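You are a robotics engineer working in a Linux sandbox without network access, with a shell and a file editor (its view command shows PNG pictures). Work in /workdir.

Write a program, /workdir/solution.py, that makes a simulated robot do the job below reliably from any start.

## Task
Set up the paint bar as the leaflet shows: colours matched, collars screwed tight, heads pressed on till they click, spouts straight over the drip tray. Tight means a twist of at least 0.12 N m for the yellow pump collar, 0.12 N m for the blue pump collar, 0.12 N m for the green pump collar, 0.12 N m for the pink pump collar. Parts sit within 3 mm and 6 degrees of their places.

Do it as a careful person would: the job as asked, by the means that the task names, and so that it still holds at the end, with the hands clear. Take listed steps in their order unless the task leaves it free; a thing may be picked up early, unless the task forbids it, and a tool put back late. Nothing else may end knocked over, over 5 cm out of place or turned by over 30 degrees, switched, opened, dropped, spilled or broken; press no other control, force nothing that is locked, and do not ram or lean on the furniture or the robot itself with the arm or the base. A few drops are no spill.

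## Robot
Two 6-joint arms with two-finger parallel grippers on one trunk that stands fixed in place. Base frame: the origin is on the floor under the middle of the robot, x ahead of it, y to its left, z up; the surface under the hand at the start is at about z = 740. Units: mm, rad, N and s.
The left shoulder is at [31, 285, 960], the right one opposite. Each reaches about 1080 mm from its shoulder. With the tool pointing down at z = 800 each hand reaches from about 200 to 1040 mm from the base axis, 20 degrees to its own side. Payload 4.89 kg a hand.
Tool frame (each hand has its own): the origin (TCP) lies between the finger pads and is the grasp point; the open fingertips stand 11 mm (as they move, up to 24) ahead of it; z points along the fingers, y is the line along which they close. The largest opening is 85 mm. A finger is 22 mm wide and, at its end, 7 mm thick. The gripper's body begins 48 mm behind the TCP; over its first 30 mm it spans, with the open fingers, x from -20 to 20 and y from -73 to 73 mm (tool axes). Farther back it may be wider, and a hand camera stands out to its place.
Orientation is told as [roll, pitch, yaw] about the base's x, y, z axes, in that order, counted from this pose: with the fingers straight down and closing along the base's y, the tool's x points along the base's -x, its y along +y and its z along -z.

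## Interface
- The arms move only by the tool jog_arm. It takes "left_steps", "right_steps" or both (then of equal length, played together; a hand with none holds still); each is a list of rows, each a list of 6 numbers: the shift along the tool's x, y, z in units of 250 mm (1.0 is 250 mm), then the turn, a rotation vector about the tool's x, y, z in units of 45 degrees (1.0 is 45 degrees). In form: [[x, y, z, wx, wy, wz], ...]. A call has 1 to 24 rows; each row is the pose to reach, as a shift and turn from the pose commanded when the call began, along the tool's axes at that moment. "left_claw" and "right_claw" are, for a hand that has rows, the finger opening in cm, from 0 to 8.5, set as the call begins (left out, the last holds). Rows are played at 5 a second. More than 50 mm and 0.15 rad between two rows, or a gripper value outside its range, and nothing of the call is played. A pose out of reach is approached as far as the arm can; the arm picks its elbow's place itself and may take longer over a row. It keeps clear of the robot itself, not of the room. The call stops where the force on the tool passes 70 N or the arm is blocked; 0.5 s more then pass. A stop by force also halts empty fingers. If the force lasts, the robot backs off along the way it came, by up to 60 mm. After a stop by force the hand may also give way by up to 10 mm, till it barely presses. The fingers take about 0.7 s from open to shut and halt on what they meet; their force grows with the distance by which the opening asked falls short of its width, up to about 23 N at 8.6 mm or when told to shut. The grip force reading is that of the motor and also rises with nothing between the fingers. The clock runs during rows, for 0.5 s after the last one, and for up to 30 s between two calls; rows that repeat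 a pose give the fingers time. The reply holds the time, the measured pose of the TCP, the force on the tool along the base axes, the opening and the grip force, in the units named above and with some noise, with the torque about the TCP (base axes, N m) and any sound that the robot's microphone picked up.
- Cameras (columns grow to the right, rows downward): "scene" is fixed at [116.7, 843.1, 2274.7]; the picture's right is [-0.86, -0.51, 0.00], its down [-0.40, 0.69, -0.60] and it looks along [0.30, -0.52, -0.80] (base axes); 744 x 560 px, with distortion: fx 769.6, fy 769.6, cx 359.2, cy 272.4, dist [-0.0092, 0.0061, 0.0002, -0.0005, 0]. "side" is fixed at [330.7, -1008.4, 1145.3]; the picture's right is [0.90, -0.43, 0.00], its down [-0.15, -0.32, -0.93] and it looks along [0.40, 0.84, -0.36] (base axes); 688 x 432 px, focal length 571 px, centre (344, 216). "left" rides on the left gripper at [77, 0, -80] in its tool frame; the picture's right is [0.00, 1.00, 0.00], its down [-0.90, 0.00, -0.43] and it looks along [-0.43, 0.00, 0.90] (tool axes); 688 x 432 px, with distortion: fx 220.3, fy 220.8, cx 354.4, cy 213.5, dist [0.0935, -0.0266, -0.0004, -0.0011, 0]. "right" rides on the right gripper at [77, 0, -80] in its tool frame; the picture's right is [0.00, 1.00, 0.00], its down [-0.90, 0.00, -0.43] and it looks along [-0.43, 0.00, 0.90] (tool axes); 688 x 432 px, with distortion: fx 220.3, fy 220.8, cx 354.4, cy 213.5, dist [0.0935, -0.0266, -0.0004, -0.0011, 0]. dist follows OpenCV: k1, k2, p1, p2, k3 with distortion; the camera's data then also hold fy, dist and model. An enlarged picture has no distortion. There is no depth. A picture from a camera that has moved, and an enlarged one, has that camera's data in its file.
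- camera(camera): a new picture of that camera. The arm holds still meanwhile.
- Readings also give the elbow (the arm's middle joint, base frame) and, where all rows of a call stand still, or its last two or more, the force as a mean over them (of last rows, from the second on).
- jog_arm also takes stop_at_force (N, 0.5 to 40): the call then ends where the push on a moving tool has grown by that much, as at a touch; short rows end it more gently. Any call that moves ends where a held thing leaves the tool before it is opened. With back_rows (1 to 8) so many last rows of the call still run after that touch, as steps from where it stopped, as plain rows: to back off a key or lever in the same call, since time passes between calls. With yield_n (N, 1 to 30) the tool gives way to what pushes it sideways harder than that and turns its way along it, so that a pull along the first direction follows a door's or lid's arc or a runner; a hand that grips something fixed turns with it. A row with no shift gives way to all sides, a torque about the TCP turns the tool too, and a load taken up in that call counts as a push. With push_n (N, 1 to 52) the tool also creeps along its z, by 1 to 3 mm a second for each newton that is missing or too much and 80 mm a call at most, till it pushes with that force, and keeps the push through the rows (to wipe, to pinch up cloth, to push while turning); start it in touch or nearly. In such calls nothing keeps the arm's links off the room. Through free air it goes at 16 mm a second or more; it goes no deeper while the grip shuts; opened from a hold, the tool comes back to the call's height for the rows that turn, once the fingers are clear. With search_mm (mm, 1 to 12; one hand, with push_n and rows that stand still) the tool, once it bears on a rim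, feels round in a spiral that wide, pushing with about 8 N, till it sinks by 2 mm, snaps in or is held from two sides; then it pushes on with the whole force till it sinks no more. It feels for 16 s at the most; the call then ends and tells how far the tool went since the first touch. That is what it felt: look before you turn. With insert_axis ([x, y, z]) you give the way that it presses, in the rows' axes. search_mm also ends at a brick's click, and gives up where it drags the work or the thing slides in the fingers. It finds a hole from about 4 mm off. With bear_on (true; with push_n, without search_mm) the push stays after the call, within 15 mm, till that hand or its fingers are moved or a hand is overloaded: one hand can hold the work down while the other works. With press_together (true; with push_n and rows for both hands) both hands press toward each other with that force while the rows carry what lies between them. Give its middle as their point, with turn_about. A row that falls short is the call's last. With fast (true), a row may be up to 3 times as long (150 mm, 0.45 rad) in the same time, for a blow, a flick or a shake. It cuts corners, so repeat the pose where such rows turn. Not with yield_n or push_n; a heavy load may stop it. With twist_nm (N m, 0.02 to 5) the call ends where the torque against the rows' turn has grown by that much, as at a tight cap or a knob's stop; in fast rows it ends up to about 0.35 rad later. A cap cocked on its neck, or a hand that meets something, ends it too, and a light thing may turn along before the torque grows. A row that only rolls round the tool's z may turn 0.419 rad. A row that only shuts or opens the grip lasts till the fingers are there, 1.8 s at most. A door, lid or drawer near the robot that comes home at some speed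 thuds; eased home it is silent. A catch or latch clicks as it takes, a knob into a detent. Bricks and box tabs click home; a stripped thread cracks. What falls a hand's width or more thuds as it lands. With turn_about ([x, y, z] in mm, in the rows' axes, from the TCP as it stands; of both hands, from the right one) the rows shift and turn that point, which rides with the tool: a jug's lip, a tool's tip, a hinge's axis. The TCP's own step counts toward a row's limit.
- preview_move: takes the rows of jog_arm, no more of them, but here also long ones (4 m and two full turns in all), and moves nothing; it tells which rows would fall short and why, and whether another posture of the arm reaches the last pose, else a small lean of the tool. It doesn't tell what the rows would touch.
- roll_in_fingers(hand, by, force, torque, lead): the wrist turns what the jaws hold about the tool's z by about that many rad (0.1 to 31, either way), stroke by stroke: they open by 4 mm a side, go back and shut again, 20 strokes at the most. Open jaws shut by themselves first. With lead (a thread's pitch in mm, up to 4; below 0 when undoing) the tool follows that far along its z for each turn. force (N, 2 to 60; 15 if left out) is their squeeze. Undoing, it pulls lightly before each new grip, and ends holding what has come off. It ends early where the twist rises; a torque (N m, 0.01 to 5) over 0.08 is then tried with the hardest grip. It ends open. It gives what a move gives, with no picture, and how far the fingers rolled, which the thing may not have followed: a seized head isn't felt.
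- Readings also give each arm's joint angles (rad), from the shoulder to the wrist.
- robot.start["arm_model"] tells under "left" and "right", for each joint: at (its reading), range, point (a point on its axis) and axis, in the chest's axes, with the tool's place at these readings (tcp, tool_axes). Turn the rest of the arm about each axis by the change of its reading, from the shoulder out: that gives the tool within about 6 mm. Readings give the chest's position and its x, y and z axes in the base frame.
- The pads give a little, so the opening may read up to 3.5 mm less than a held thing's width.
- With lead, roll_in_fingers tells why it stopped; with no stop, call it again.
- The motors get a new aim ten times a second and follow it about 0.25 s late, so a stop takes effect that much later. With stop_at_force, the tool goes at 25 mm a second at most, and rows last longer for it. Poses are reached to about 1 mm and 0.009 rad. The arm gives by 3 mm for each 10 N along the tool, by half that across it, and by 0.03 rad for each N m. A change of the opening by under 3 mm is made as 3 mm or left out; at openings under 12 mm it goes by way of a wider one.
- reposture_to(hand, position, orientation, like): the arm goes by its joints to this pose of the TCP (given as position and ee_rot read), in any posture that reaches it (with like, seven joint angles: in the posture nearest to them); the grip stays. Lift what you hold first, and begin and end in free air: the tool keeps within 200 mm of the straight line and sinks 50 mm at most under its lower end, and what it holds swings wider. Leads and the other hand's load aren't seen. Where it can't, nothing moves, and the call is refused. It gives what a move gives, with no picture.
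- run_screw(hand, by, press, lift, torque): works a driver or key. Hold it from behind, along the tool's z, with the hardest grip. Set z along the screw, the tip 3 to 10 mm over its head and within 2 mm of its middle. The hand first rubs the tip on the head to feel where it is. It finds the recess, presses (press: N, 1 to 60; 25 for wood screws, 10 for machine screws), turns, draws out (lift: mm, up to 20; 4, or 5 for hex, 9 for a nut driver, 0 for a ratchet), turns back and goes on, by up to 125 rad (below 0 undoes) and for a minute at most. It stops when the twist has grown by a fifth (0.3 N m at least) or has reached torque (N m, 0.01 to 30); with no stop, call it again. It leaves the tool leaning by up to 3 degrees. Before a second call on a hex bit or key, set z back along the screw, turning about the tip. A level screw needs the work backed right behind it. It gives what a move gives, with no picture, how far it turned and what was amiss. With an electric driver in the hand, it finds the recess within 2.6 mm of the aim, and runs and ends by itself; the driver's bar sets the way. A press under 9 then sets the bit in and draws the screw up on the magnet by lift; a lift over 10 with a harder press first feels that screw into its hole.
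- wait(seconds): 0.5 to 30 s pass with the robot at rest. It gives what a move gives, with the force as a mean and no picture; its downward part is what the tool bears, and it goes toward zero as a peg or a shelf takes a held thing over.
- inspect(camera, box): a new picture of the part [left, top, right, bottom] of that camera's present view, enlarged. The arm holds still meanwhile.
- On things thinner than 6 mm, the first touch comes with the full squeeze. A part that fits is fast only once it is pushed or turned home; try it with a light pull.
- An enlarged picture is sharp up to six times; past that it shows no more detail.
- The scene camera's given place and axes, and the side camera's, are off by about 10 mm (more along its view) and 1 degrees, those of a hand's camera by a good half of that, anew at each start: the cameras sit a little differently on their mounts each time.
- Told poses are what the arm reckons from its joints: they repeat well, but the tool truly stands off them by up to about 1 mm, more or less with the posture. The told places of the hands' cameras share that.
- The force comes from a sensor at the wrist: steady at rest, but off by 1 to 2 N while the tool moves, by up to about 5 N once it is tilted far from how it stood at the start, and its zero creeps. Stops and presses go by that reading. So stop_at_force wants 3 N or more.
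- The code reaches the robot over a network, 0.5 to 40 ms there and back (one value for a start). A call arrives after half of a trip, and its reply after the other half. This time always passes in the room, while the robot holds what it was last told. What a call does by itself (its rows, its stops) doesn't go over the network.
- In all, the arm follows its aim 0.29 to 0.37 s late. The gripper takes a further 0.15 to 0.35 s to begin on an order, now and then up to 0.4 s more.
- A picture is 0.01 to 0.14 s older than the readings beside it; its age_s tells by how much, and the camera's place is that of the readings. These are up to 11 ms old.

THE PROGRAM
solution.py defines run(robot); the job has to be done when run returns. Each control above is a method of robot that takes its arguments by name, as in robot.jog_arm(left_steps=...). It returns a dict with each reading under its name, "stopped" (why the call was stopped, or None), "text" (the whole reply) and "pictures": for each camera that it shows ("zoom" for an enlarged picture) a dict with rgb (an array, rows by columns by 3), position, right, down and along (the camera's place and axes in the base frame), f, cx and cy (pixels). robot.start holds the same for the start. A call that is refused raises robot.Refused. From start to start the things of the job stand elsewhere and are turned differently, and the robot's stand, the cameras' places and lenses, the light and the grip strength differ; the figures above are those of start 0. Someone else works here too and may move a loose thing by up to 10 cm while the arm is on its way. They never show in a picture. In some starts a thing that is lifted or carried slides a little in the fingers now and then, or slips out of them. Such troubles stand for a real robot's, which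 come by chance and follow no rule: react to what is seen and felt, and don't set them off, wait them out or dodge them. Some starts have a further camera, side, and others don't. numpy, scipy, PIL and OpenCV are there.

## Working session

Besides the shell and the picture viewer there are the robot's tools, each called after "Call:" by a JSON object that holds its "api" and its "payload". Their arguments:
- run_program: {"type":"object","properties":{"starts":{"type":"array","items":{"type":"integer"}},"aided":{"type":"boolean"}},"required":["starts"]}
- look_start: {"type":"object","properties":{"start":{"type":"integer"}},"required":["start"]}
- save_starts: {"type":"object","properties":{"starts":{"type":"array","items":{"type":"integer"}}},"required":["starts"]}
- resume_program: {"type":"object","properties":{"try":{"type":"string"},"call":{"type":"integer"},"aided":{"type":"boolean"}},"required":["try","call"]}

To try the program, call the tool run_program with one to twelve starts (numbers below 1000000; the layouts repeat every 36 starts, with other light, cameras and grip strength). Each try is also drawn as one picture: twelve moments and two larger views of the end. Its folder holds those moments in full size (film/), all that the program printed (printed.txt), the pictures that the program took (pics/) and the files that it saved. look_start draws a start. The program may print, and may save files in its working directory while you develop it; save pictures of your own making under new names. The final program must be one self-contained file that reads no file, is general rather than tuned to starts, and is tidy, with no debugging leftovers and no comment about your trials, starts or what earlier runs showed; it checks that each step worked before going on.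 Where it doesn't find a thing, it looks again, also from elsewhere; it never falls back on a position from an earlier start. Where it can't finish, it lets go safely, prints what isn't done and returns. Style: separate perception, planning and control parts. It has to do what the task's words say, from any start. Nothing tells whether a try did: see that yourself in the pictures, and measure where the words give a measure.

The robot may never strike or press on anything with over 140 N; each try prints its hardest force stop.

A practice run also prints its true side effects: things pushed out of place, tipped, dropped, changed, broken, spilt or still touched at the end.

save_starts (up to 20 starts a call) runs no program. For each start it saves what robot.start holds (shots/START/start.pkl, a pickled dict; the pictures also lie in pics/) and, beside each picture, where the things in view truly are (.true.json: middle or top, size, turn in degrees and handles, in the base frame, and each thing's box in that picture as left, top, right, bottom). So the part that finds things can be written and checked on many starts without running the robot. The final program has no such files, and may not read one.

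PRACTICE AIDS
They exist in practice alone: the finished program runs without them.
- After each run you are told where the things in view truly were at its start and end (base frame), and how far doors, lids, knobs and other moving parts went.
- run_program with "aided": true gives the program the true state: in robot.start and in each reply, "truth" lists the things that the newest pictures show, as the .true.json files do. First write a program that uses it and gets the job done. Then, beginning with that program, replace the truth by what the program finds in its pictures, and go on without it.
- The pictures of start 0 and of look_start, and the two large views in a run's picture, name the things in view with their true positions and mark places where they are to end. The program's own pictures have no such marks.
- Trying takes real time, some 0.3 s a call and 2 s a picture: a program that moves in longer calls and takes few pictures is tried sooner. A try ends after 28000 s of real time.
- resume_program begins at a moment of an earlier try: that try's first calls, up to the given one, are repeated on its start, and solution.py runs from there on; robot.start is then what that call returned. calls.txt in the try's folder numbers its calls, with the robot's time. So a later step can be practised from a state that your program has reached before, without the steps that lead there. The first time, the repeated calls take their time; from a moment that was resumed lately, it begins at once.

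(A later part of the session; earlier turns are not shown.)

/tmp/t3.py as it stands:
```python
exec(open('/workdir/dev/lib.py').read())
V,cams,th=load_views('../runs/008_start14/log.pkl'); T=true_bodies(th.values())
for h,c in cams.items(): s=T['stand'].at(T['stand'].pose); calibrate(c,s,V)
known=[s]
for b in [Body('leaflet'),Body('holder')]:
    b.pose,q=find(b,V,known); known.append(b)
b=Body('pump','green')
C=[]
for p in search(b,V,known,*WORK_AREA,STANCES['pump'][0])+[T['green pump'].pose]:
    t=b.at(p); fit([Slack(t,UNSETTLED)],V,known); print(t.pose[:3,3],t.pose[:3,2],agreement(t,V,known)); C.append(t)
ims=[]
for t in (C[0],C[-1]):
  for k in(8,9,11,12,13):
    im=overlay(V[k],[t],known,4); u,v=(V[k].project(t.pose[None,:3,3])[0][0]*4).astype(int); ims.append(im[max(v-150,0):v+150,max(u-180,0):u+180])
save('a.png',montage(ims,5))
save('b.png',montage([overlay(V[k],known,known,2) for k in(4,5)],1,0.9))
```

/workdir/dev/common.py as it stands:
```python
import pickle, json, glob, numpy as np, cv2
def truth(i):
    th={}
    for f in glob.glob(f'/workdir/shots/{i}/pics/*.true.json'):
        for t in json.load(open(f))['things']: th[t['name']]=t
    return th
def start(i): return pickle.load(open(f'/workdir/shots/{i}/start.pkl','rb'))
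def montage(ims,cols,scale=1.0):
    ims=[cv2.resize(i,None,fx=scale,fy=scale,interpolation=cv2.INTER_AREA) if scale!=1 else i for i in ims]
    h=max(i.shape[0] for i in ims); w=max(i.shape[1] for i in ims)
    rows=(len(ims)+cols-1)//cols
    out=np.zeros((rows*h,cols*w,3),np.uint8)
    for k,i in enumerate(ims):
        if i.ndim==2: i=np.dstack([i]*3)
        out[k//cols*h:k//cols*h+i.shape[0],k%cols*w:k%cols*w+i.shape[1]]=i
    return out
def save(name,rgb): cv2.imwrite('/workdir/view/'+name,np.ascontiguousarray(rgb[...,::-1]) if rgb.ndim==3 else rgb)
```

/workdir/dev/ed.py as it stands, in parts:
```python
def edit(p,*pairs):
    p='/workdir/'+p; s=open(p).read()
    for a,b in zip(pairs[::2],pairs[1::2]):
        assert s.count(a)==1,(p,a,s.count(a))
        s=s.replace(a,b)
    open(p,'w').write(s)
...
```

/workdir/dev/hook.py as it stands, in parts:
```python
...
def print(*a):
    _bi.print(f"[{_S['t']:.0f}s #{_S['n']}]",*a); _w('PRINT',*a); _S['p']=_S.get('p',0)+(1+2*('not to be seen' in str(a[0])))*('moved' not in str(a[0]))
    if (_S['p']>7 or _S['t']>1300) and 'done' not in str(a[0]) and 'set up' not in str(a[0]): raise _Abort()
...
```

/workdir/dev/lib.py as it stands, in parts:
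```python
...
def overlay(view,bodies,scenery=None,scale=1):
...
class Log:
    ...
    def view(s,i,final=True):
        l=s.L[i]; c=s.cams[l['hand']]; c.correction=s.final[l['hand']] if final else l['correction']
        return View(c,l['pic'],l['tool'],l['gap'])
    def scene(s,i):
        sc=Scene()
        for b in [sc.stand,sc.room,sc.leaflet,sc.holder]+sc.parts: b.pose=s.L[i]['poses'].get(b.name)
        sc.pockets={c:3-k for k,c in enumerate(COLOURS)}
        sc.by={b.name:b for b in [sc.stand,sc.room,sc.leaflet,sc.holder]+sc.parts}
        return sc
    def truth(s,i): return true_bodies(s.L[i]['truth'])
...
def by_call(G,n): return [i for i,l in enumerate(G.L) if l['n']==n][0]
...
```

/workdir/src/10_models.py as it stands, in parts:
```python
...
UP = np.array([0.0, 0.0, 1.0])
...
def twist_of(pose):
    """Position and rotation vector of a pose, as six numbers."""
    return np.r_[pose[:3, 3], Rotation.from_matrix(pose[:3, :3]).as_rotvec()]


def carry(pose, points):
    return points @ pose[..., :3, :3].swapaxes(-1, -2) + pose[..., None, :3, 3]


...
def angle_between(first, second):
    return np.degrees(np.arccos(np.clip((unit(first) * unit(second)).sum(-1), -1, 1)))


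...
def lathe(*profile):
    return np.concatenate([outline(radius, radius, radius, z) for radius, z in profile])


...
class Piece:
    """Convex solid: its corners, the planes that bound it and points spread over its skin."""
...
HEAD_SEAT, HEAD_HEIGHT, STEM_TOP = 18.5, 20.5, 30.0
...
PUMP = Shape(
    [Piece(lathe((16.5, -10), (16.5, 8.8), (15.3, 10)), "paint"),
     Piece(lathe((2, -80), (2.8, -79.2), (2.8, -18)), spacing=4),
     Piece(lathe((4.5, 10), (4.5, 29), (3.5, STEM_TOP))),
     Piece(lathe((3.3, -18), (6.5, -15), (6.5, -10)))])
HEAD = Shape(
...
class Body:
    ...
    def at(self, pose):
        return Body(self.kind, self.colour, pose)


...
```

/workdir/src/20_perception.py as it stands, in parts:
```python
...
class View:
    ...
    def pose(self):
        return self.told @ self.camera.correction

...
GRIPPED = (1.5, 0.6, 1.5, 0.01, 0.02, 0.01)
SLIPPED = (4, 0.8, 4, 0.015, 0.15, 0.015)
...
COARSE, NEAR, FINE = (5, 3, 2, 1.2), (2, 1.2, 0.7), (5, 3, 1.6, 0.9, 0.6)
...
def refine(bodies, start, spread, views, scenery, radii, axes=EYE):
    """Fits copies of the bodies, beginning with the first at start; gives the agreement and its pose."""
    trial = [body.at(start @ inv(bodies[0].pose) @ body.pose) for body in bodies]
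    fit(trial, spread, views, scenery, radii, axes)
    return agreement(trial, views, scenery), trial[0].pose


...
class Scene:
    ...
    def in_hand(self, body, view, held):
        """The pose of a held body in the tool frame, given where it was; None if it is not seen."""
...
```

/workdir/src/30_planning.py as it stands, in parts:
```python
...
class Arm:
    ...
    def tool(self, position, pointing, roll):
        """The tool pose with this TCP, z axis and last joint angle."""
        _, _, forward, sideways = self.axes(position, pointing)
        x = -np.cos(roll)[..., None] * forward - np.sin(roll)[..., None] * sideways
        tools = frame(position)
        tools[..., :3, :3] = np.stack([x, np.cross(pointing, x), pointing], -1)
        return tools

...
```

```bash
cd /workdir && cat dev/hook.py dev/lib.py dev/build.sh dev/tr.sh dev/ed.py dev/t3.py; ls; ls runs* | head -60
```

```text
# ---------------- DEV HOOK ----------------
import pickle as _pk, time as _tm, traceback as _tb, functools as _ft, builtins as _bi
np.set_printoptions(precision=1,suppress=True,linewidth=200)
_F=open('trace.txt','w'); _LOG=[]; _S={'t':0,'n':0,'truth':{},'job':None,'depth':0,'t0':_tm.time()}
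def _w(*a): _bi.print(f"{_S['t']:6.1f} #{_S['n']:3d}"+' '*_S['depth'],*a,file=_F,flush=True)
class _Abort(Exception): pass
def print(*a):
    _bi.print(f"[{_S['t']:.0f}s #{_S['n']}]",*a); _w('PRINT',*a); _S['p']=_S.get('p',0)+(1+2*('not to be seen' in str(a[0])))*('moved' not in str(a[0]))
    if (_S['p']>7 or _S['t']>1300) and 'done' not in str(a[0]) and 'set up' not in str(a[0]): raise _Abort()
def _fmt(a):
    if isinstance(a,Body): return a.name
    if isinstance(a,Transfer):
        return f"<{a.arm.name} w{a.grasp.width:.0f}/{a.grasp.opening:.0f} c{a.cost:.1f} place-lean {angle_between((a.goal@a.grasp.tool)[:3,2],-UP):.0f} exit {a.exit[-1][:3,3]} goal {a.goal[:3,3]}>"
    if isinstance(a,np.ndarray) and a.shape==(4,4): t=twist_of(a); return f"{t[:3]}/{np.degrees(t[3:])}"
    if isinstance(a,(float,np.floating)): return f'{a:.2f}'
    if isinstance(a,(int,bool,np.bool_,type(None),str)): return str(a)
    return '.'
def _true(b):
    for n,t in _S['truth'].items():
        if (b.colour or '') in n and {'pump':'collar','stand':'bar stand'}.get(b.kind,b.kind) in n:
            c=carry(b.pose,np.array({'bottle':(0,0,49.5),'pump':(0,0,-25),'head':(23.5,0,10.2),'tray':(0,0,10),'stand':(0,0,18),'holder':(0,0,40)}.get(b.kind,(0,0,132))))[0]
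            return f"est-true {c-t['centre']} true {t['centre']} yaw {t['yaw']} tilt {t['tilt']}"
    return ''
class _Proxy:
    def __init__(s,r): s._r=r; s.start=r.start; s.Refused=r.Refused; _S['truth'].update({t['name']:t for t in r.start.get('truth') or []})
    def __getattr__(s,name):
        def call(**k):
            r=getattr(s._r,name)(**k); _S['n']+=1; _S['t']=r.get('time',_S['t'])
            _S['truth'].update({t['name']:t for t in r.get('truth') or []})
            if name=='jog_arm':
                h='left' if 'left_steps' in k else 'right'; rows=np.array(k[h+'_steps'])
                ex=[l for l in r['text'].split('\n') if not l.startswith(('left','right','chest','time'))]
                _w(' >',h[0],len(rows),{a:b for a,b in k.items() if 'steps' not in a and 'axis' not in a} or '',r[h+'_position'],np.degrees(r[h+'_ee_rot']),'F',r[h+'_ft_force'],'Tz',r[h+'_ft_torque'][2],'gap',r[h+'_finger_gap'],' | '.join(ex)[:150])
            return r
        return call
def _wrap(cls,name,after=None,quiet=False):
    f=getattr(cls,name)
    @_ft.wraps(f)
    def g(self,*a,**k):
        if not quiet: _w(name,*map(_fmt,a))
        _S['depth']+=1
        try: r=f(self,*a,**k)
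        finally: _S['depth']-=1
        if after: after(self,r,*a)
        return r
    setattr(cls,name,g)
for _n in ('survey','look_for','pick','let_go','lay_down','relay','recover','line_up','insert','seat','screw','park','press','straighten','inspect','nudge','bring_forward'):
    if hasattr(Job,_n): _wrap(Job,_n)
_ag=agreement
def agreement(b,v,s): _S['q']=_ag(b,v,s); return _S['q']
_fd=find
def find(*a): r=_fd(*a); _S['q']=r[0]; return r
def _after(tag):
    return lambda s,r,b,*a:_w(tag,b.name,_fmt(r),f"q={_S.get('q',0):.2f}",*((_fmt(b.pose),_true(b)) if b.pose is not None else ()))
_wrap(Scene,'locate',_after('locate'),True); _wrap(Scene,'confirm',_after('confirm'),True)
_wrap(Scene,'in_hand',lambda s,r,b,v,held:_w('in_hand',b.name,f"q={_S['q']:.2f}",*((_fmt(r@inv(held)),'d',r[:3,3]-held[:3,3],_true(b.at(v.tool@r))) if r is not None else ('LOST',))),True)
_wrap(Scene,'misplacement',lambda s,r,b:_w('misplacement',b.name,np.array(r)),True)
_vi=View.__init__
def _view_init(self,camera,picture,tool,gap):
    _vi(self,camera,picture,tool,gap); j=_S['job']
    pic=dict(picture); pic['rgb']=cv2.imencode('.png',pic['rgb'])[1]
    _LOG.append(dict(n=_S['n'],hand='left' if j.hands[0].camera is camera else 'right',pic=pic,tool=tool,gap=gap,correction=camera.correction,gains=camera.gains,
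        poses={b.name:b.pose for b in j.scene.known},truth=list(_S['truth'].values()),load=j.load and (j.load[0].name,j.load[2])))
    _w('view',len(_LOG)-1,'zoom %.1f'%self.zoom)
View.__init__=_view_init
_ji=Job.__init__
def _job_init(self,robot): _ji(self,robot); _S['job']=self
Job.__init__=_job_init
_run=run
def run(robot):
    try: _run(_Proxy(robot))
    except _Abort: _bi.print('ABORT')
    except Exception: _bi.print(_tb.format_exc()[-900:]); _w(_tb.format_exc())
    finally:
        _pk.dump(_LOG,open('log.pkl','wb')); _bi.print('wall',round(_tm.time()-_S['t0']),'cpu',round(_tm.process_time()),'views',len(_LOG))
import os; os.environ["OMP_NUM_THREADS"]="1"; os.environ["OPENBLAS_NUM_THREADS"]="1"
import sys,time; sys.path.insert(0,'/workdir/dev')
from common import *
for _f in sorted(glob.glob('/workdir/src/[0-9]*.py')): exec(compile(open(_f).read(),_f,'exec'))
np.set_printoptions(precision=2,suppress=True,linewidth=170)
PAL=np.array([(0,0,0),(0,0,0),(110,110,110),(255,255,255),(200,150,90),(90,40,20),(255,230,0),(30,80,255),(0,180,0),(255,110,180)],np.uint8)
def true_body(t):
    n=t['name']; c=np.array(t['centre'],float); yaw=t['yaw']; col=next((k for k in COLOURS if k in n),None)
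    if 'holder' in n: return Body('holder',None,shift(c[0],c[1],TABLE)@turn('z',yaw+90))
    if 'stand' in n: return Body('stand',None,shift(c[0],c[1],TABLE)@turn('z',yaw+90))
    if 'tray' in n: return Body('tray',None,shift(c[0],c[1],c[2]-10)@turn('z',yaw+90))
    if 'bottle' in n: return Body('bottle',col,shift(*c)@turn('z',yaw)@turn('x',t['tilt'])@shift(z=-49.3))
    if 'collar' in n: return Body('pump',col,shift(*c)@turn('z',yaw)@turn('x',t['tilt'])@shift(z=25))
    if 'head' in n: return Body('head',col,shift(*c)@turn('z',yaw-90)@shift(-23.5,0,-10.2))
    if 'leaf' in n or 'card' in n: return Body('leaflet',None,shift(c[0],c[1],TABLE)@turn('z',yaw+90))
def true_bodies(things):
    return {b.name:b for b in map(true_body,things) if b}
def load_views(path):
    L=pickle.load(open(path,'rb')); cams={}; V=[]; th={}
    for l in L:
        if l['hand'] not in cams: cams[l['hand']]=Camera(l['pic'])
        v=View(cams[l['hand']],l['pic'],l['tool'],l.get('gap',85)); v.hand=l['hand']; V.append(v)
        th.update({t['name']:t for t in l.get('truth') or []})
    return V,cams,th
def overlay(view,bodies,scenery=None,scale=1):
    im=cv2.resize(view.rgb,None,fx=scale,fy=scale,interpolation=cv2.INTER_CUBIC)
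    for b in bodies:
        line=trace(view,b,[o for o in (scenery or bodies) if o.name!=b.name],True)
        if not len(line.points): continue
        off,w=find_edges(view,line,2.5); off[w==0]=np.nan
        for p,o,d in zip(line.pixels,off,line.depths):
            c=(0,0,255) if np.isnan(o) else (0,255,0) if abs(o)<max(1,.9*view.f/d) else (255,0,0)
            x,y=((p+.5)*scale-.5).round().astype(int); im[y:y+1+(scale>1),x:x+1+(scale>1)]=c
    return im
def true_scene(i):
    th=truth(i); B=true_bodies(th.values()); S=B['stand'].pose
    if 'holder' not in B: B['holder']=Body('holder',None,shift(949,-306,TABLE)) if i==4 else None
    if B['holder'] is None: del B['holder']
    if 'leaflet' not in B: B['leaflet']=Body('leaflet',None,S@shift(315,-25,0))
    B['room']=Body('room',None,S)
    if i==14: B['green pump'].pose=B['green pump'].pose@shift(z=-50)@turn('x',180)
    return B
def level_pump(b):
    z=b.pose[:3,2]; y=unit(np.cross(UP,z)) if abs(z[2])<.999 else b.pose[:3,1]
    P=b.pose.copy(); P[:3,:3]=np.c_[np.cross(y,z),y,z]; b.pose=P
class Log:
    def __init__(s,run):
        s.L=pickle.load(open(f'/workdir/runs/{run}/log.pkl','rb')); s.cams={}
        for l in s.L:
            l['pic']['rgb']=cv2.imdecode(l['pic']['rgb'],1)
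            if l['hand'] not in s.cams: s.cams[l['hand']]=Camera(l['pic'])
        s.final={l['hand']:l['correction'] for l in s.L}
    def view(s,i,final=True):
        l=s.L[i]; c=s.cams[l['hand']]; c.correction=s.final[l['hand']] if final else l['correction']
        return View(c,l['pic'],l['tool'],l['gap'])
    def scene(s,i):
        sc=Scene()
        for b in [sc.stand,sc.room,sc.leaflet,sc.holder]+sc.parts: b.pose=s.L[i]['poses'].get(b.name)
        sc.pockets={c:3-k for k,c in enumerate(COLOURS)}
        sc.by={b.name:b for b in [sc.stand,sc.room,sc.leaflet,sc.holder]+sc.parts}
        return sc
    def truth(s,i): return true_bodies(s.L[i]['truth'])
def arms_of(i): s=start(i%36); return [Arm(h,s) for h in('left','right')]
def by_call(G,n): return [i for i,l in enumerate(G.L) if l['n']==n][0]
def show(G,n,names=None,est=False):
    i=by_call(G,n); v=G.view(i); T={b.name:b for b in G.scene(i).known} if est else G.truth(i)
    im=overlay(v,[b for k,b in T.items() if k!='room' and (names is None or k in names)],[b for k,b in T.items() if k!='room'])
    cv2.putText(im,str(n),(30,30),0,.7,(255,0,0),2); return im
#!/bin/bash
cd /workdir; cat src/[0-9]*.py > /tmp/sol.py
for x in "$@"; do cat dev/$x.py >> /tmp/sol.py; done
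python -m py_compile /tmp/sol.py && cp /tmp/sol.py solution.py && wc -l solution.py; python -m pyflakes /tmp/sol.py 2>/dev/null
#!/bin/bash
# tr.sh run from-call to-call [grep -v pattern]
awk -v a=$2 -v b=$3 '{s=substr($0,9,4)+0; if(s>=a&&s<=b)print}' /workdir/runs/$1/trace.txt | sed -E 's/stopped in row/STOP/; s/\((left|right) hand\): the//; s/; the comm.*//; s/  +/ /g; s/\[ /[/g; s/(left|right)_claw/claw/; s/stop_at_force/saf/; s/force on the tool changed by as much as was asked/force/' | tr -d "'" | grep -v -E "${4:-^$}" | cut -c1-${W:-185}
def edit(p,*pairs):
    p='/workdir/'+p; s=open(p).read()
    for a,b in zip(pairs[::2],pairs[1::2]):
        assert s.count(a)==1,(p,a,s.count(a))
        s=s.replace(a,b)
    open(p,'w').write(s)
def between(p,a,b,new):
    """replace from the start of a up to (not including) b"""
    p='/workdir/'+p; s=open(p).read(); assert s.count(a)==1,(a,s.count(a))
    i=s.index(a); j=s.index(b,i+len(a)) if b else len(s)
    open(p,'w').write(s[:i]+new+s[j:])
M,P,L,C,J='src/10_models.py','src/20_perception.py','src/30_planning.py','src/40_control.py','src/50_job.py'
# replay in-hand fits and confirms on logged views
exec(open('/workdir/dev/lib.py').read())
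def err(b,P,T):
    c=np.array({'bottle':(0,0,0),'pump':(0,0,-25),'head':(0,0,10),'tray':(0,0,10)}.get(b.kind,(0,0,0)))
    return f"{(carry(P,c)-carry(T.pose,c))[0].round(1)} {angle_between(P[:3,2],T.pose[:3,2]):.0f}"
for r in sys.argv[1:]:
    G=Log(r)
    for i,l in enumerate(G.L):
        if l['load'] and 'tray' not in l['load'][0] and not G.L[i-1]['load']:
            v=G.view(i); sc=G.scene(i); b=sc.by[l['load'][0]]; held=l['load'][1]; T=G.truth(i)[b.name]; t0=time.time()
            q0,p0=refine([b],v.tool@held,GRIPPED,[v],sc.known,NEAR,v.tool)
            h=sc.in_hand(b,v,held)
            print(r[4:],l['n'],b.name,'nom',err(b,v.tool@held,T),f'| tight {q0:.2f}',err(b,p0,T),'| out',h is not None and (f'{agreement([b.at(v.tool@h)],[v],sc.known):.2f} '+err(b,v.tool@h,T)),f'{time.time()-t0:.1f}s')
dev
pics
runs
shots
solution.py
src
start0
view
002_start0
004_start0
005_start0
006_start0
007_start0
008_start14
008_start22
008_start27
008_start31
008_start33
008_start4
009_start17
009_start25
009_start3
010_start3
011_start17
011_start25
011_start3
```

```bash
cd /workdir && cat > /tmp/a.py <<'E'
exec(open('/workdir/dev/lib.py').read())
G=Log('011_start25')
ims=[]
for n in (597,842):
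    i=by_call(G,n); l=G.L[i]; v=G.view(i); sc=G.scene(i); b=sc.by[l['load'][0]]; held=l['load'][1]
    q0,p0=refine([b],v.tool@held,GRIPPED,[v],sc.known,NEAR,v.tool)
    h=sc.in_hand(b,v,held)
    ims+= [overlay(v,[b.at(p0)],sc.known), overlay(v,[b.at(v.tool@h)],sc.known)]
save('x.png',montage(ims,2))
E
python /tmp/a.py
```

```text
(no output)
```

View /workdir/view/x.png

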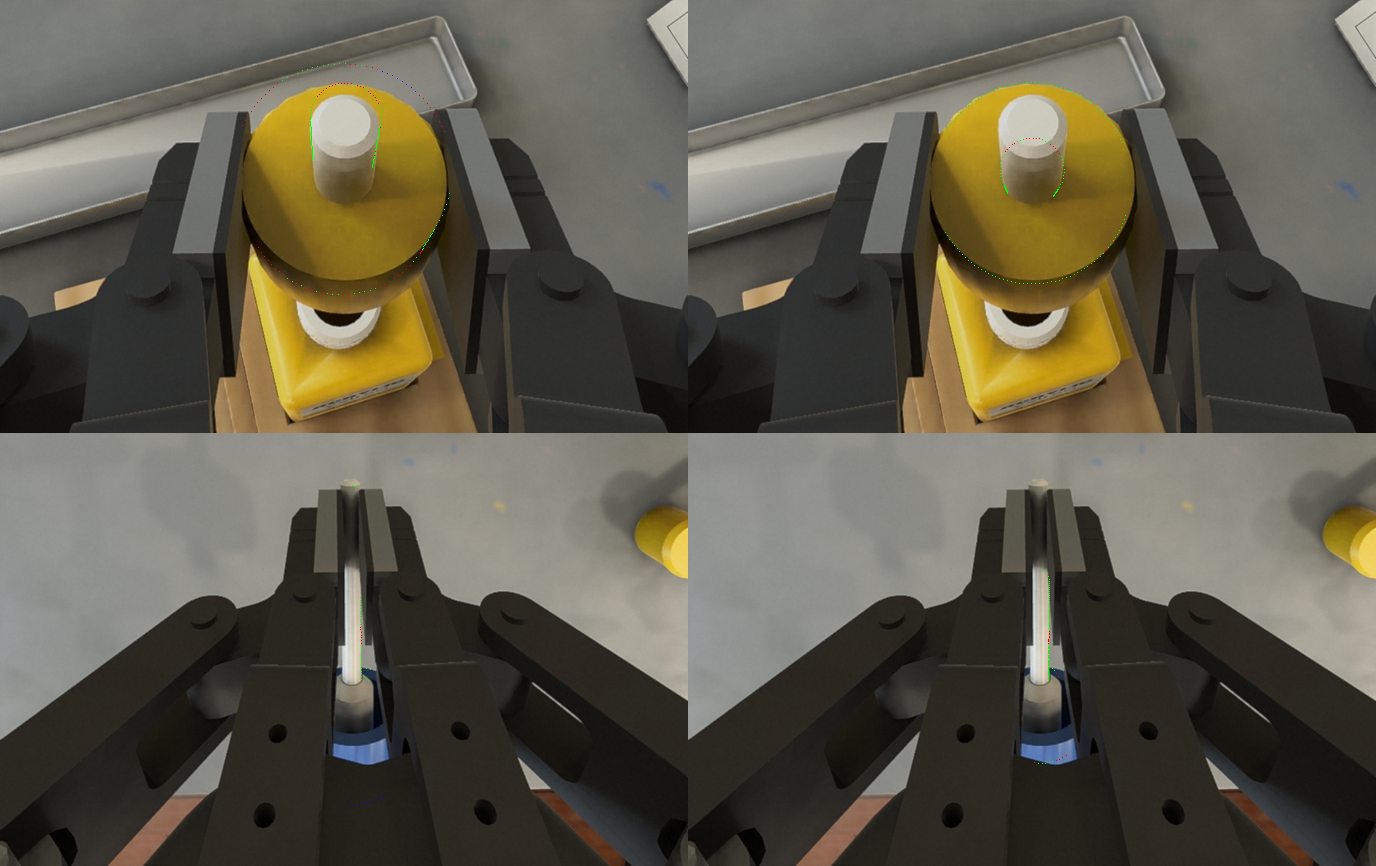

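```bash
cd /workdir && python - <<'E'
exec(open('dev/ed.py').read())
edit(M,"""     Piece(lathe((3.3, -18), (6.5, -15), (6.5, -10)))])""","""     Piece(lathe((3.3, -18), (6.5, -15), (6.5, -10)))],
    rims=[lathe((16.5, 8.8)), lathe((3.5, STEM_TOP)), lathe((4.5, 10))])""")
E
python /tmp/a.py; python dev/t3.py 009_start3 009_start17 009_start25 011_start3 011_start17 011_start25 | grep pump
```

```text
start3 93 blue pump nom [-0.5 -0.1  1.1] 1 | tight 0.83 [-1.4  0.4  0.1] 0 | out 0.83 [-1.4  0.4  0.1] 0 0.0s
start3 340 green pump nom [ 0.3 -0.8  1. ] 0 | tight 0.89 [-1.   0.1 -0. ] 0 | out 0.89 [-1.   0.1 -0. ] 0 0.0s
start3 583 yellow pump nom [-0.2 -0.6  2.6] 1 | tight 0.81 [ 0.7  0.4 -3. ] 0 | out 0.81 [ 0.7  0.4 -3. ] 0 0.1s
start3 828 pink pump nom [0.4 0.3 1.2] 1 | tight 0.90 [ 1.  -0.5  0.6] 1 | out 0.90 [ 1.  -0.5  0.6] 1 0.0s
start3 841 pink pump nom [-0.2 -0.3  2.1] 1 | tight 0.79 [-0.8  0.8  0.6] 1 | out 0.79 [-0.8  0.8  0.6] 1 0.8s
start17 90 yellow pump nom [ 1.1 -0.4  0.7] 1 | tight 0.85 [0.2 1.1 0.3] 1 | out 0.85 [0.2 1.1 0.3] 1 0.0s
start17 332 blue pump nom [-0.3  0.1  1.6] 0 | tight 0.74 [-1.6  0.5  0.3] 1 | out 0.74 [-1.6  0.5  0.3] 1 0.8s
start17 572 green pump nom [-0.2  0.1 -0.6] 1 | tight 0.83 [ 0.1  0.6 -4.4] 1 | out 0.83 [ 0.1  0.6 -4.4] 1 0.1s
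start17 812 pink pump nom [-1.3 -0.7 -0.4] 1 | tight 0.82 [-0.7 -0.8  0.3] 1 | out 0.82 [-0.7 -0.8  0.3] 1 0.1s
start17 826 pink pump nom [-1.2  0.1  1.3] 0 | tight 0.85 [-1.8  0.4 -0.4] 0 | out 0.85 [-1.8  0.4 -0.4] 0 0.0s
start25 102 pink pump nom [ 0.  -0.1  1.3] 1 | tight 0.81 [1.  0.6 1.3] 0 | out 0.81 [1.  0.6 1.3] 0 0.0s
start25 343 green pump nom [-13.8   8.   -1.3] 20 | tight 0.45 [-13.6   7.   -1.3] 21 | out 0.81 [-2.2  0.5 -0.4] 36 0.9s
start25 597 yellow pump nom [-0.2  1.9  1.3] 1 | tight 0.69 [-0.6  3.   0.5] 4 | out 0.82 [ 3.  12.4 -8.6] 18 1.2s
start25 842 blue pump nom [ 0.1 -0.2  1. ] 1 | tight 0.55 [-1.9  0.4 -1. ] 2 | out 0.73 [-7.1  0.4 -2.5] 33 0.6s
start25 857 blue pump nom [1.  0.3 2.1] 1 | tight 0.65 [ 0.6 -0.5  1.6] 1 | out 0.76 [3.5 0.3 1.1] 8 0.8s
```

View /workdir/view/x.png

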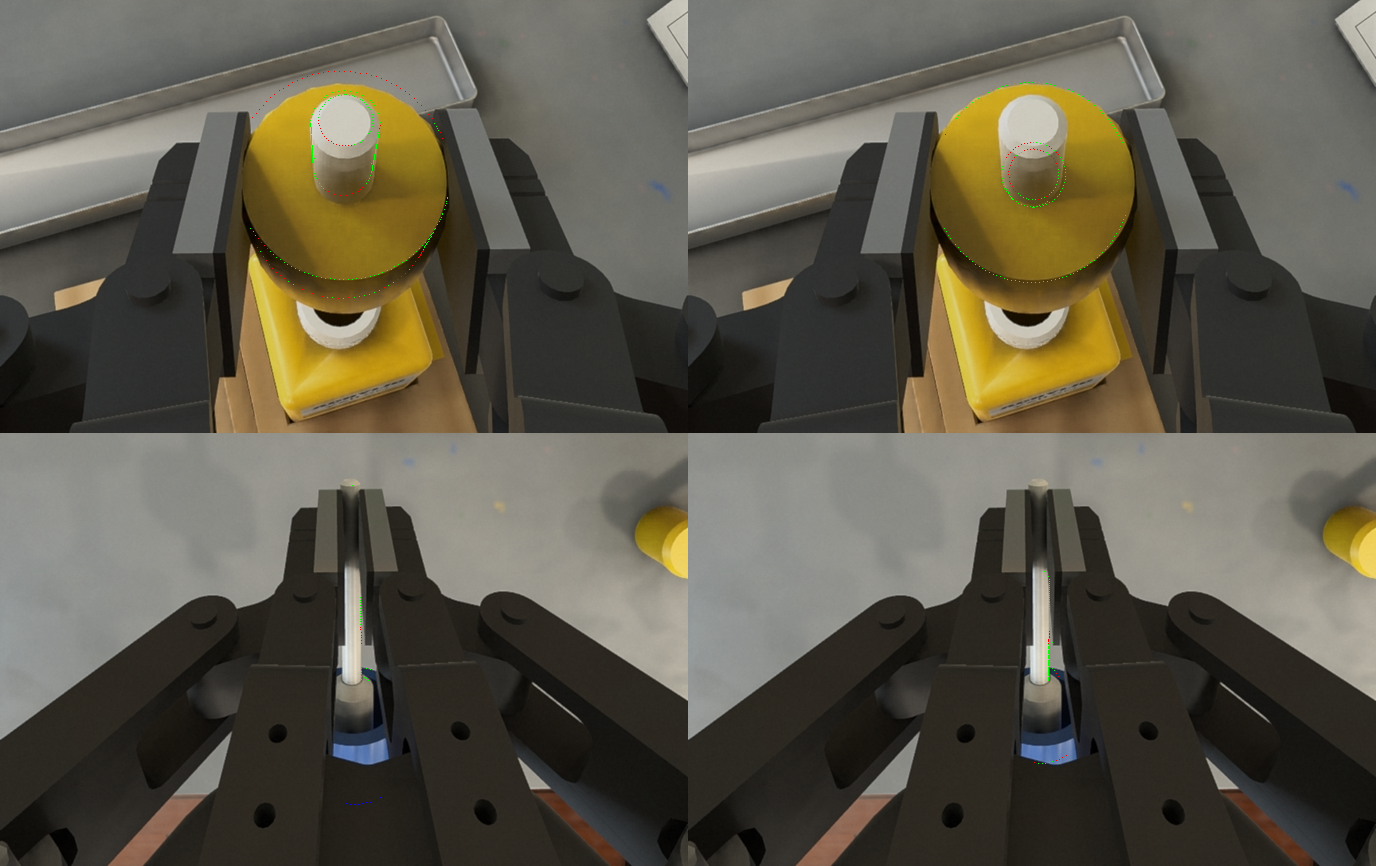

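```bash
cd /workdir && cat > /tmp/a.py <<'E'
exec(open('/workdir/dev/lib.py').read())
G=Log('011_start25')
ims=[]
for n in (597,):
    i=by_call(G,n); l=G.L[i]; v=G.view(i); sc=G.scene(i); b=sc.by[l['load'][0]]; held=l['load'][1]
    T=G.truth(i)[b.name]; print([t for t in l['truth'] if 'yellow' in t['name'] and 'collar' in t['name']])
    print(inv(v.tool)@T.pose, held)
    ims.append(overlay(v,[T],sc.known))
    for sp,rad in ((GRIPPED,FINE),(SLIPPED,FINE),(SLIPPED,(8,)+FINE)):
        q0,p0=refine([b],v.tool@held,sp,[v],sc.known,rad,v.tool); print(q0,twist_of(inv(v.tool)@p0@inv(held)))
        ims+= [overlay(v,[b.at(p0)],sc.known)]
save('x.png',montage(ims,2))
E
python /tmp/a.py
```

```text
[{'name': 'yellow pump collar', 'centre': [840.0, 225.0, 919.0], 'size': [33.0, 33.0, 110.0], 'yaw': 152.0, 'tilt': 1, 'foot_top_z': [863.0, 974.0]}]
[[ 0.13 -0.54  0.83 -1.81]
 [-0.97 -0.22  0.01  0.93]
 [ 0.18 -0.81 -0.56 13.69]
 [ 0.    0.    0.    1.  ]] [[ 0.57 -0.    0.82  0.  ]
 [-0.   -1.   -0.    0.  ]
 [ 0.82 -0.   -0.57 14.  ]
 [ 0.    0.    0.    1.  ]]
0.8170103092783505 [-4.21 -0.75  2.91 -0.01 -0.01 -0.01]
0.8126614987080103 [-4.53 -0.66  3.35 -0.01 -0.02 -0.01]
0.813953488372093 [-4.51 -0.67  3.33 -0.01 -0.02 -0.01]
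```

View /workdir/view/x.png

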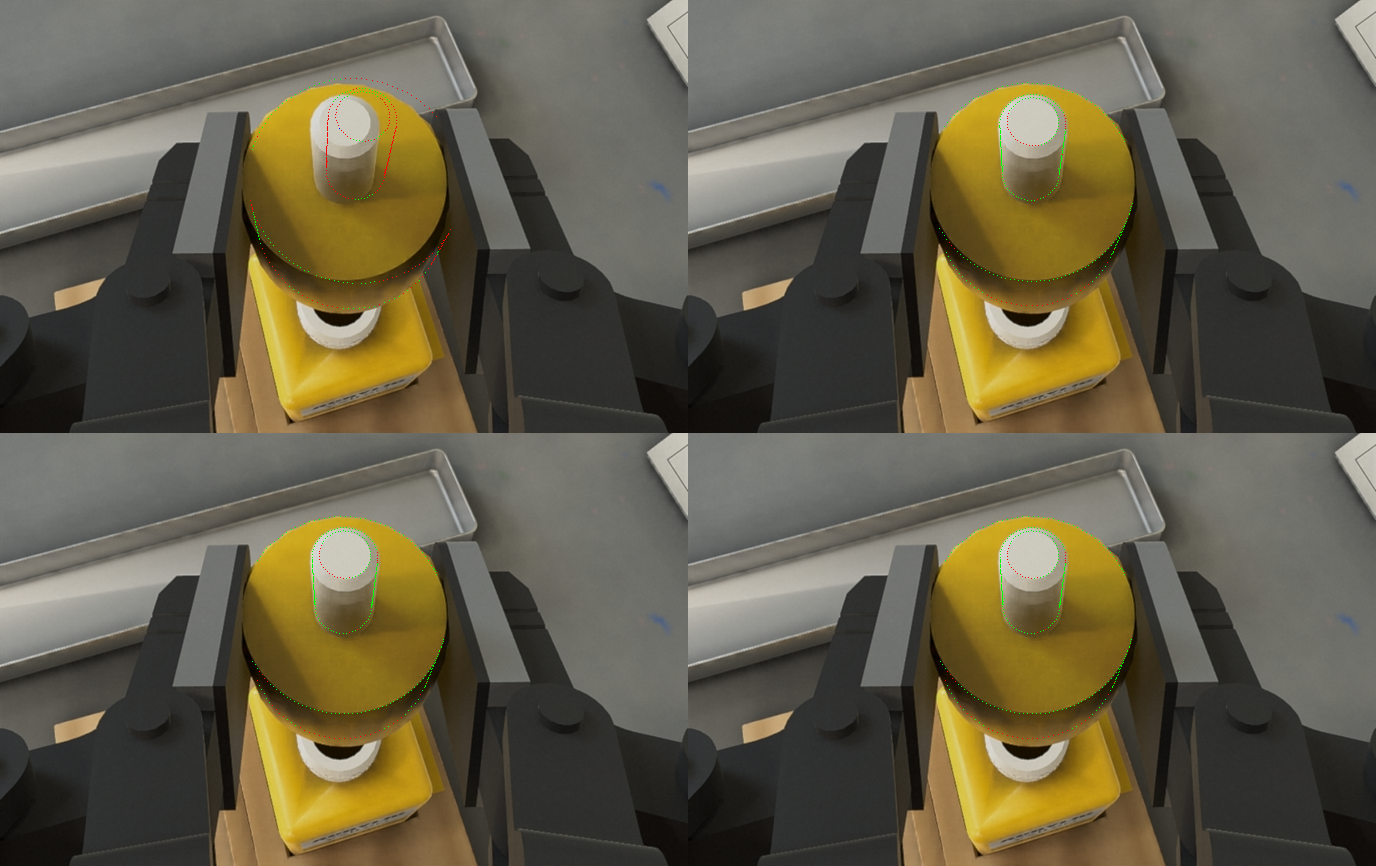

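```bash
cd /workdir && cat > /tmp/a.py <<'E'
exec(open('/workdir/dev/lib.py').read())
cases=[]
for r in '009_start3 009_start17 009_start25 011_start3 011_start17 011_start25'.split():
    G=Log(r)
    for i,l in enumerate(G.L):
        if l['load'] and 'pump' in l['load'][0] and not G.L[i-1]['load'] and l['gap']>28:
            v=G.view(i); sc=G.scene(i); cases.append((r,l['n'],v,G.final[l['hand']],sc,sc.by[l['load'][0]],l['load'][1],G.truth(i)[l['load'][0]]))
for rims in ([],[lathe((15.3,10))],[lathe((15.8,10)),lathe((4.5,10))],[lathe((15.3,10)),lathe((3.3,30)),lathe((4.5,10))]):
  for rad in (NEAR,(3,2,1.2,.7),FINE):
    PUMP.rims=rims; out=[]
    for r,n,v,c,sc,b,held,T in cases:
        if n==343: continue
        v.camera.correction=c
        q,p=refine([b],v.tool@held,GRIPPED,[v],sc.known,rad,v.tool)
        out.append(np.r_[q,(carry(p,UP*-25)-carry(T.pose,UP*-25))[0],angle_between(p[:3,2],T.pose[:3,2])])
    out=np.array(out); print(len(rims),rad,'q',out[:,0].mean().round(2),out[:,0].min().round(2),'rms',np.sqrt((out[:,1:]**2).mean(0)),'max',np.abs(out[:,1:]).max(0),'meanz',out[:,3].mean().round(1))
E
python /tmp/a.py
```

```text
0 (2, 1.2, 0.7) q 0.83 0.58 rms [1.02 1.09 1.5  1.35] max [1.83 3.22 4.02 4.14] meanz 0.1
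0 (3, 2, 1.2, 0.7) q 0.85 0.8 rms [1.06 0.64 0.97 0.72] max [1.84 1.06 3.   1.36] meanz -0.1
0 (5, 3, 1.6, 0.9, 0.6) q 0.85 0.8 rms [1.06 0.64 0.98 0.69] max [1.85 1.05 3.05 1.37] meanz -0.1
1 (2, 1.2, 0.7) q 0.8 0.45 rms [1.14 0.85 1.21 0.93] max [1.83 2.12 2.72 2.46] meanz 0.8
1 (3, 2, 1.2, 0.7) q 0.86 0.76 rms [1.08 0.65 0.77 0.87] max [1.87 1.06 1.48 1.86] meanz 0.5
1 (5, 3, 1.6, 0.9, 0.6) q 0.85 0.76 rms [1.1  0.64 0.79 0.88] max [1.85 1.05 1.56 1.89] meanz 0.5
2 (2, 1.2, 0.7) q 0.82 0.56 rms [1.13 0.76 1.98 1.18] max [1.89 1.32 6.01 3.56] meanz 0.7
2 (3, 2, 1.2, 0.7) q 0.86 0.81 rms [1.08 0.69 0.8  0.78] max [1.89 1.12 1.84 1.54] meanz -0.1
2 (5, 3, 1.6, 0.9, 0.6) q 0.87 0.8 rms [1.09 0.68 0.8  0.78] max [1.85 1.12 1.85 1.53] meanz -0.1
3 (2, 1.2, 0.7) q 0.82 0.57 rms [1.15 0.79 1.23 1.13] max [1.86 1.76 2.81 3.41] meanz 0.8
3 (3, 2, 1.2, 0.7) q 0.86 0.77 rms [1.11 0.67 0.78 0.84] max [1.9  1.06 1.53 1.74] meanz 0.5
3 (5, 3, 1.6, 0.9, 0.6) q 0.85 0.77 rms [1.12 0.66 0.79 0.85] max [1.87 1.05 1.54 1.79] meanz 0.5
```

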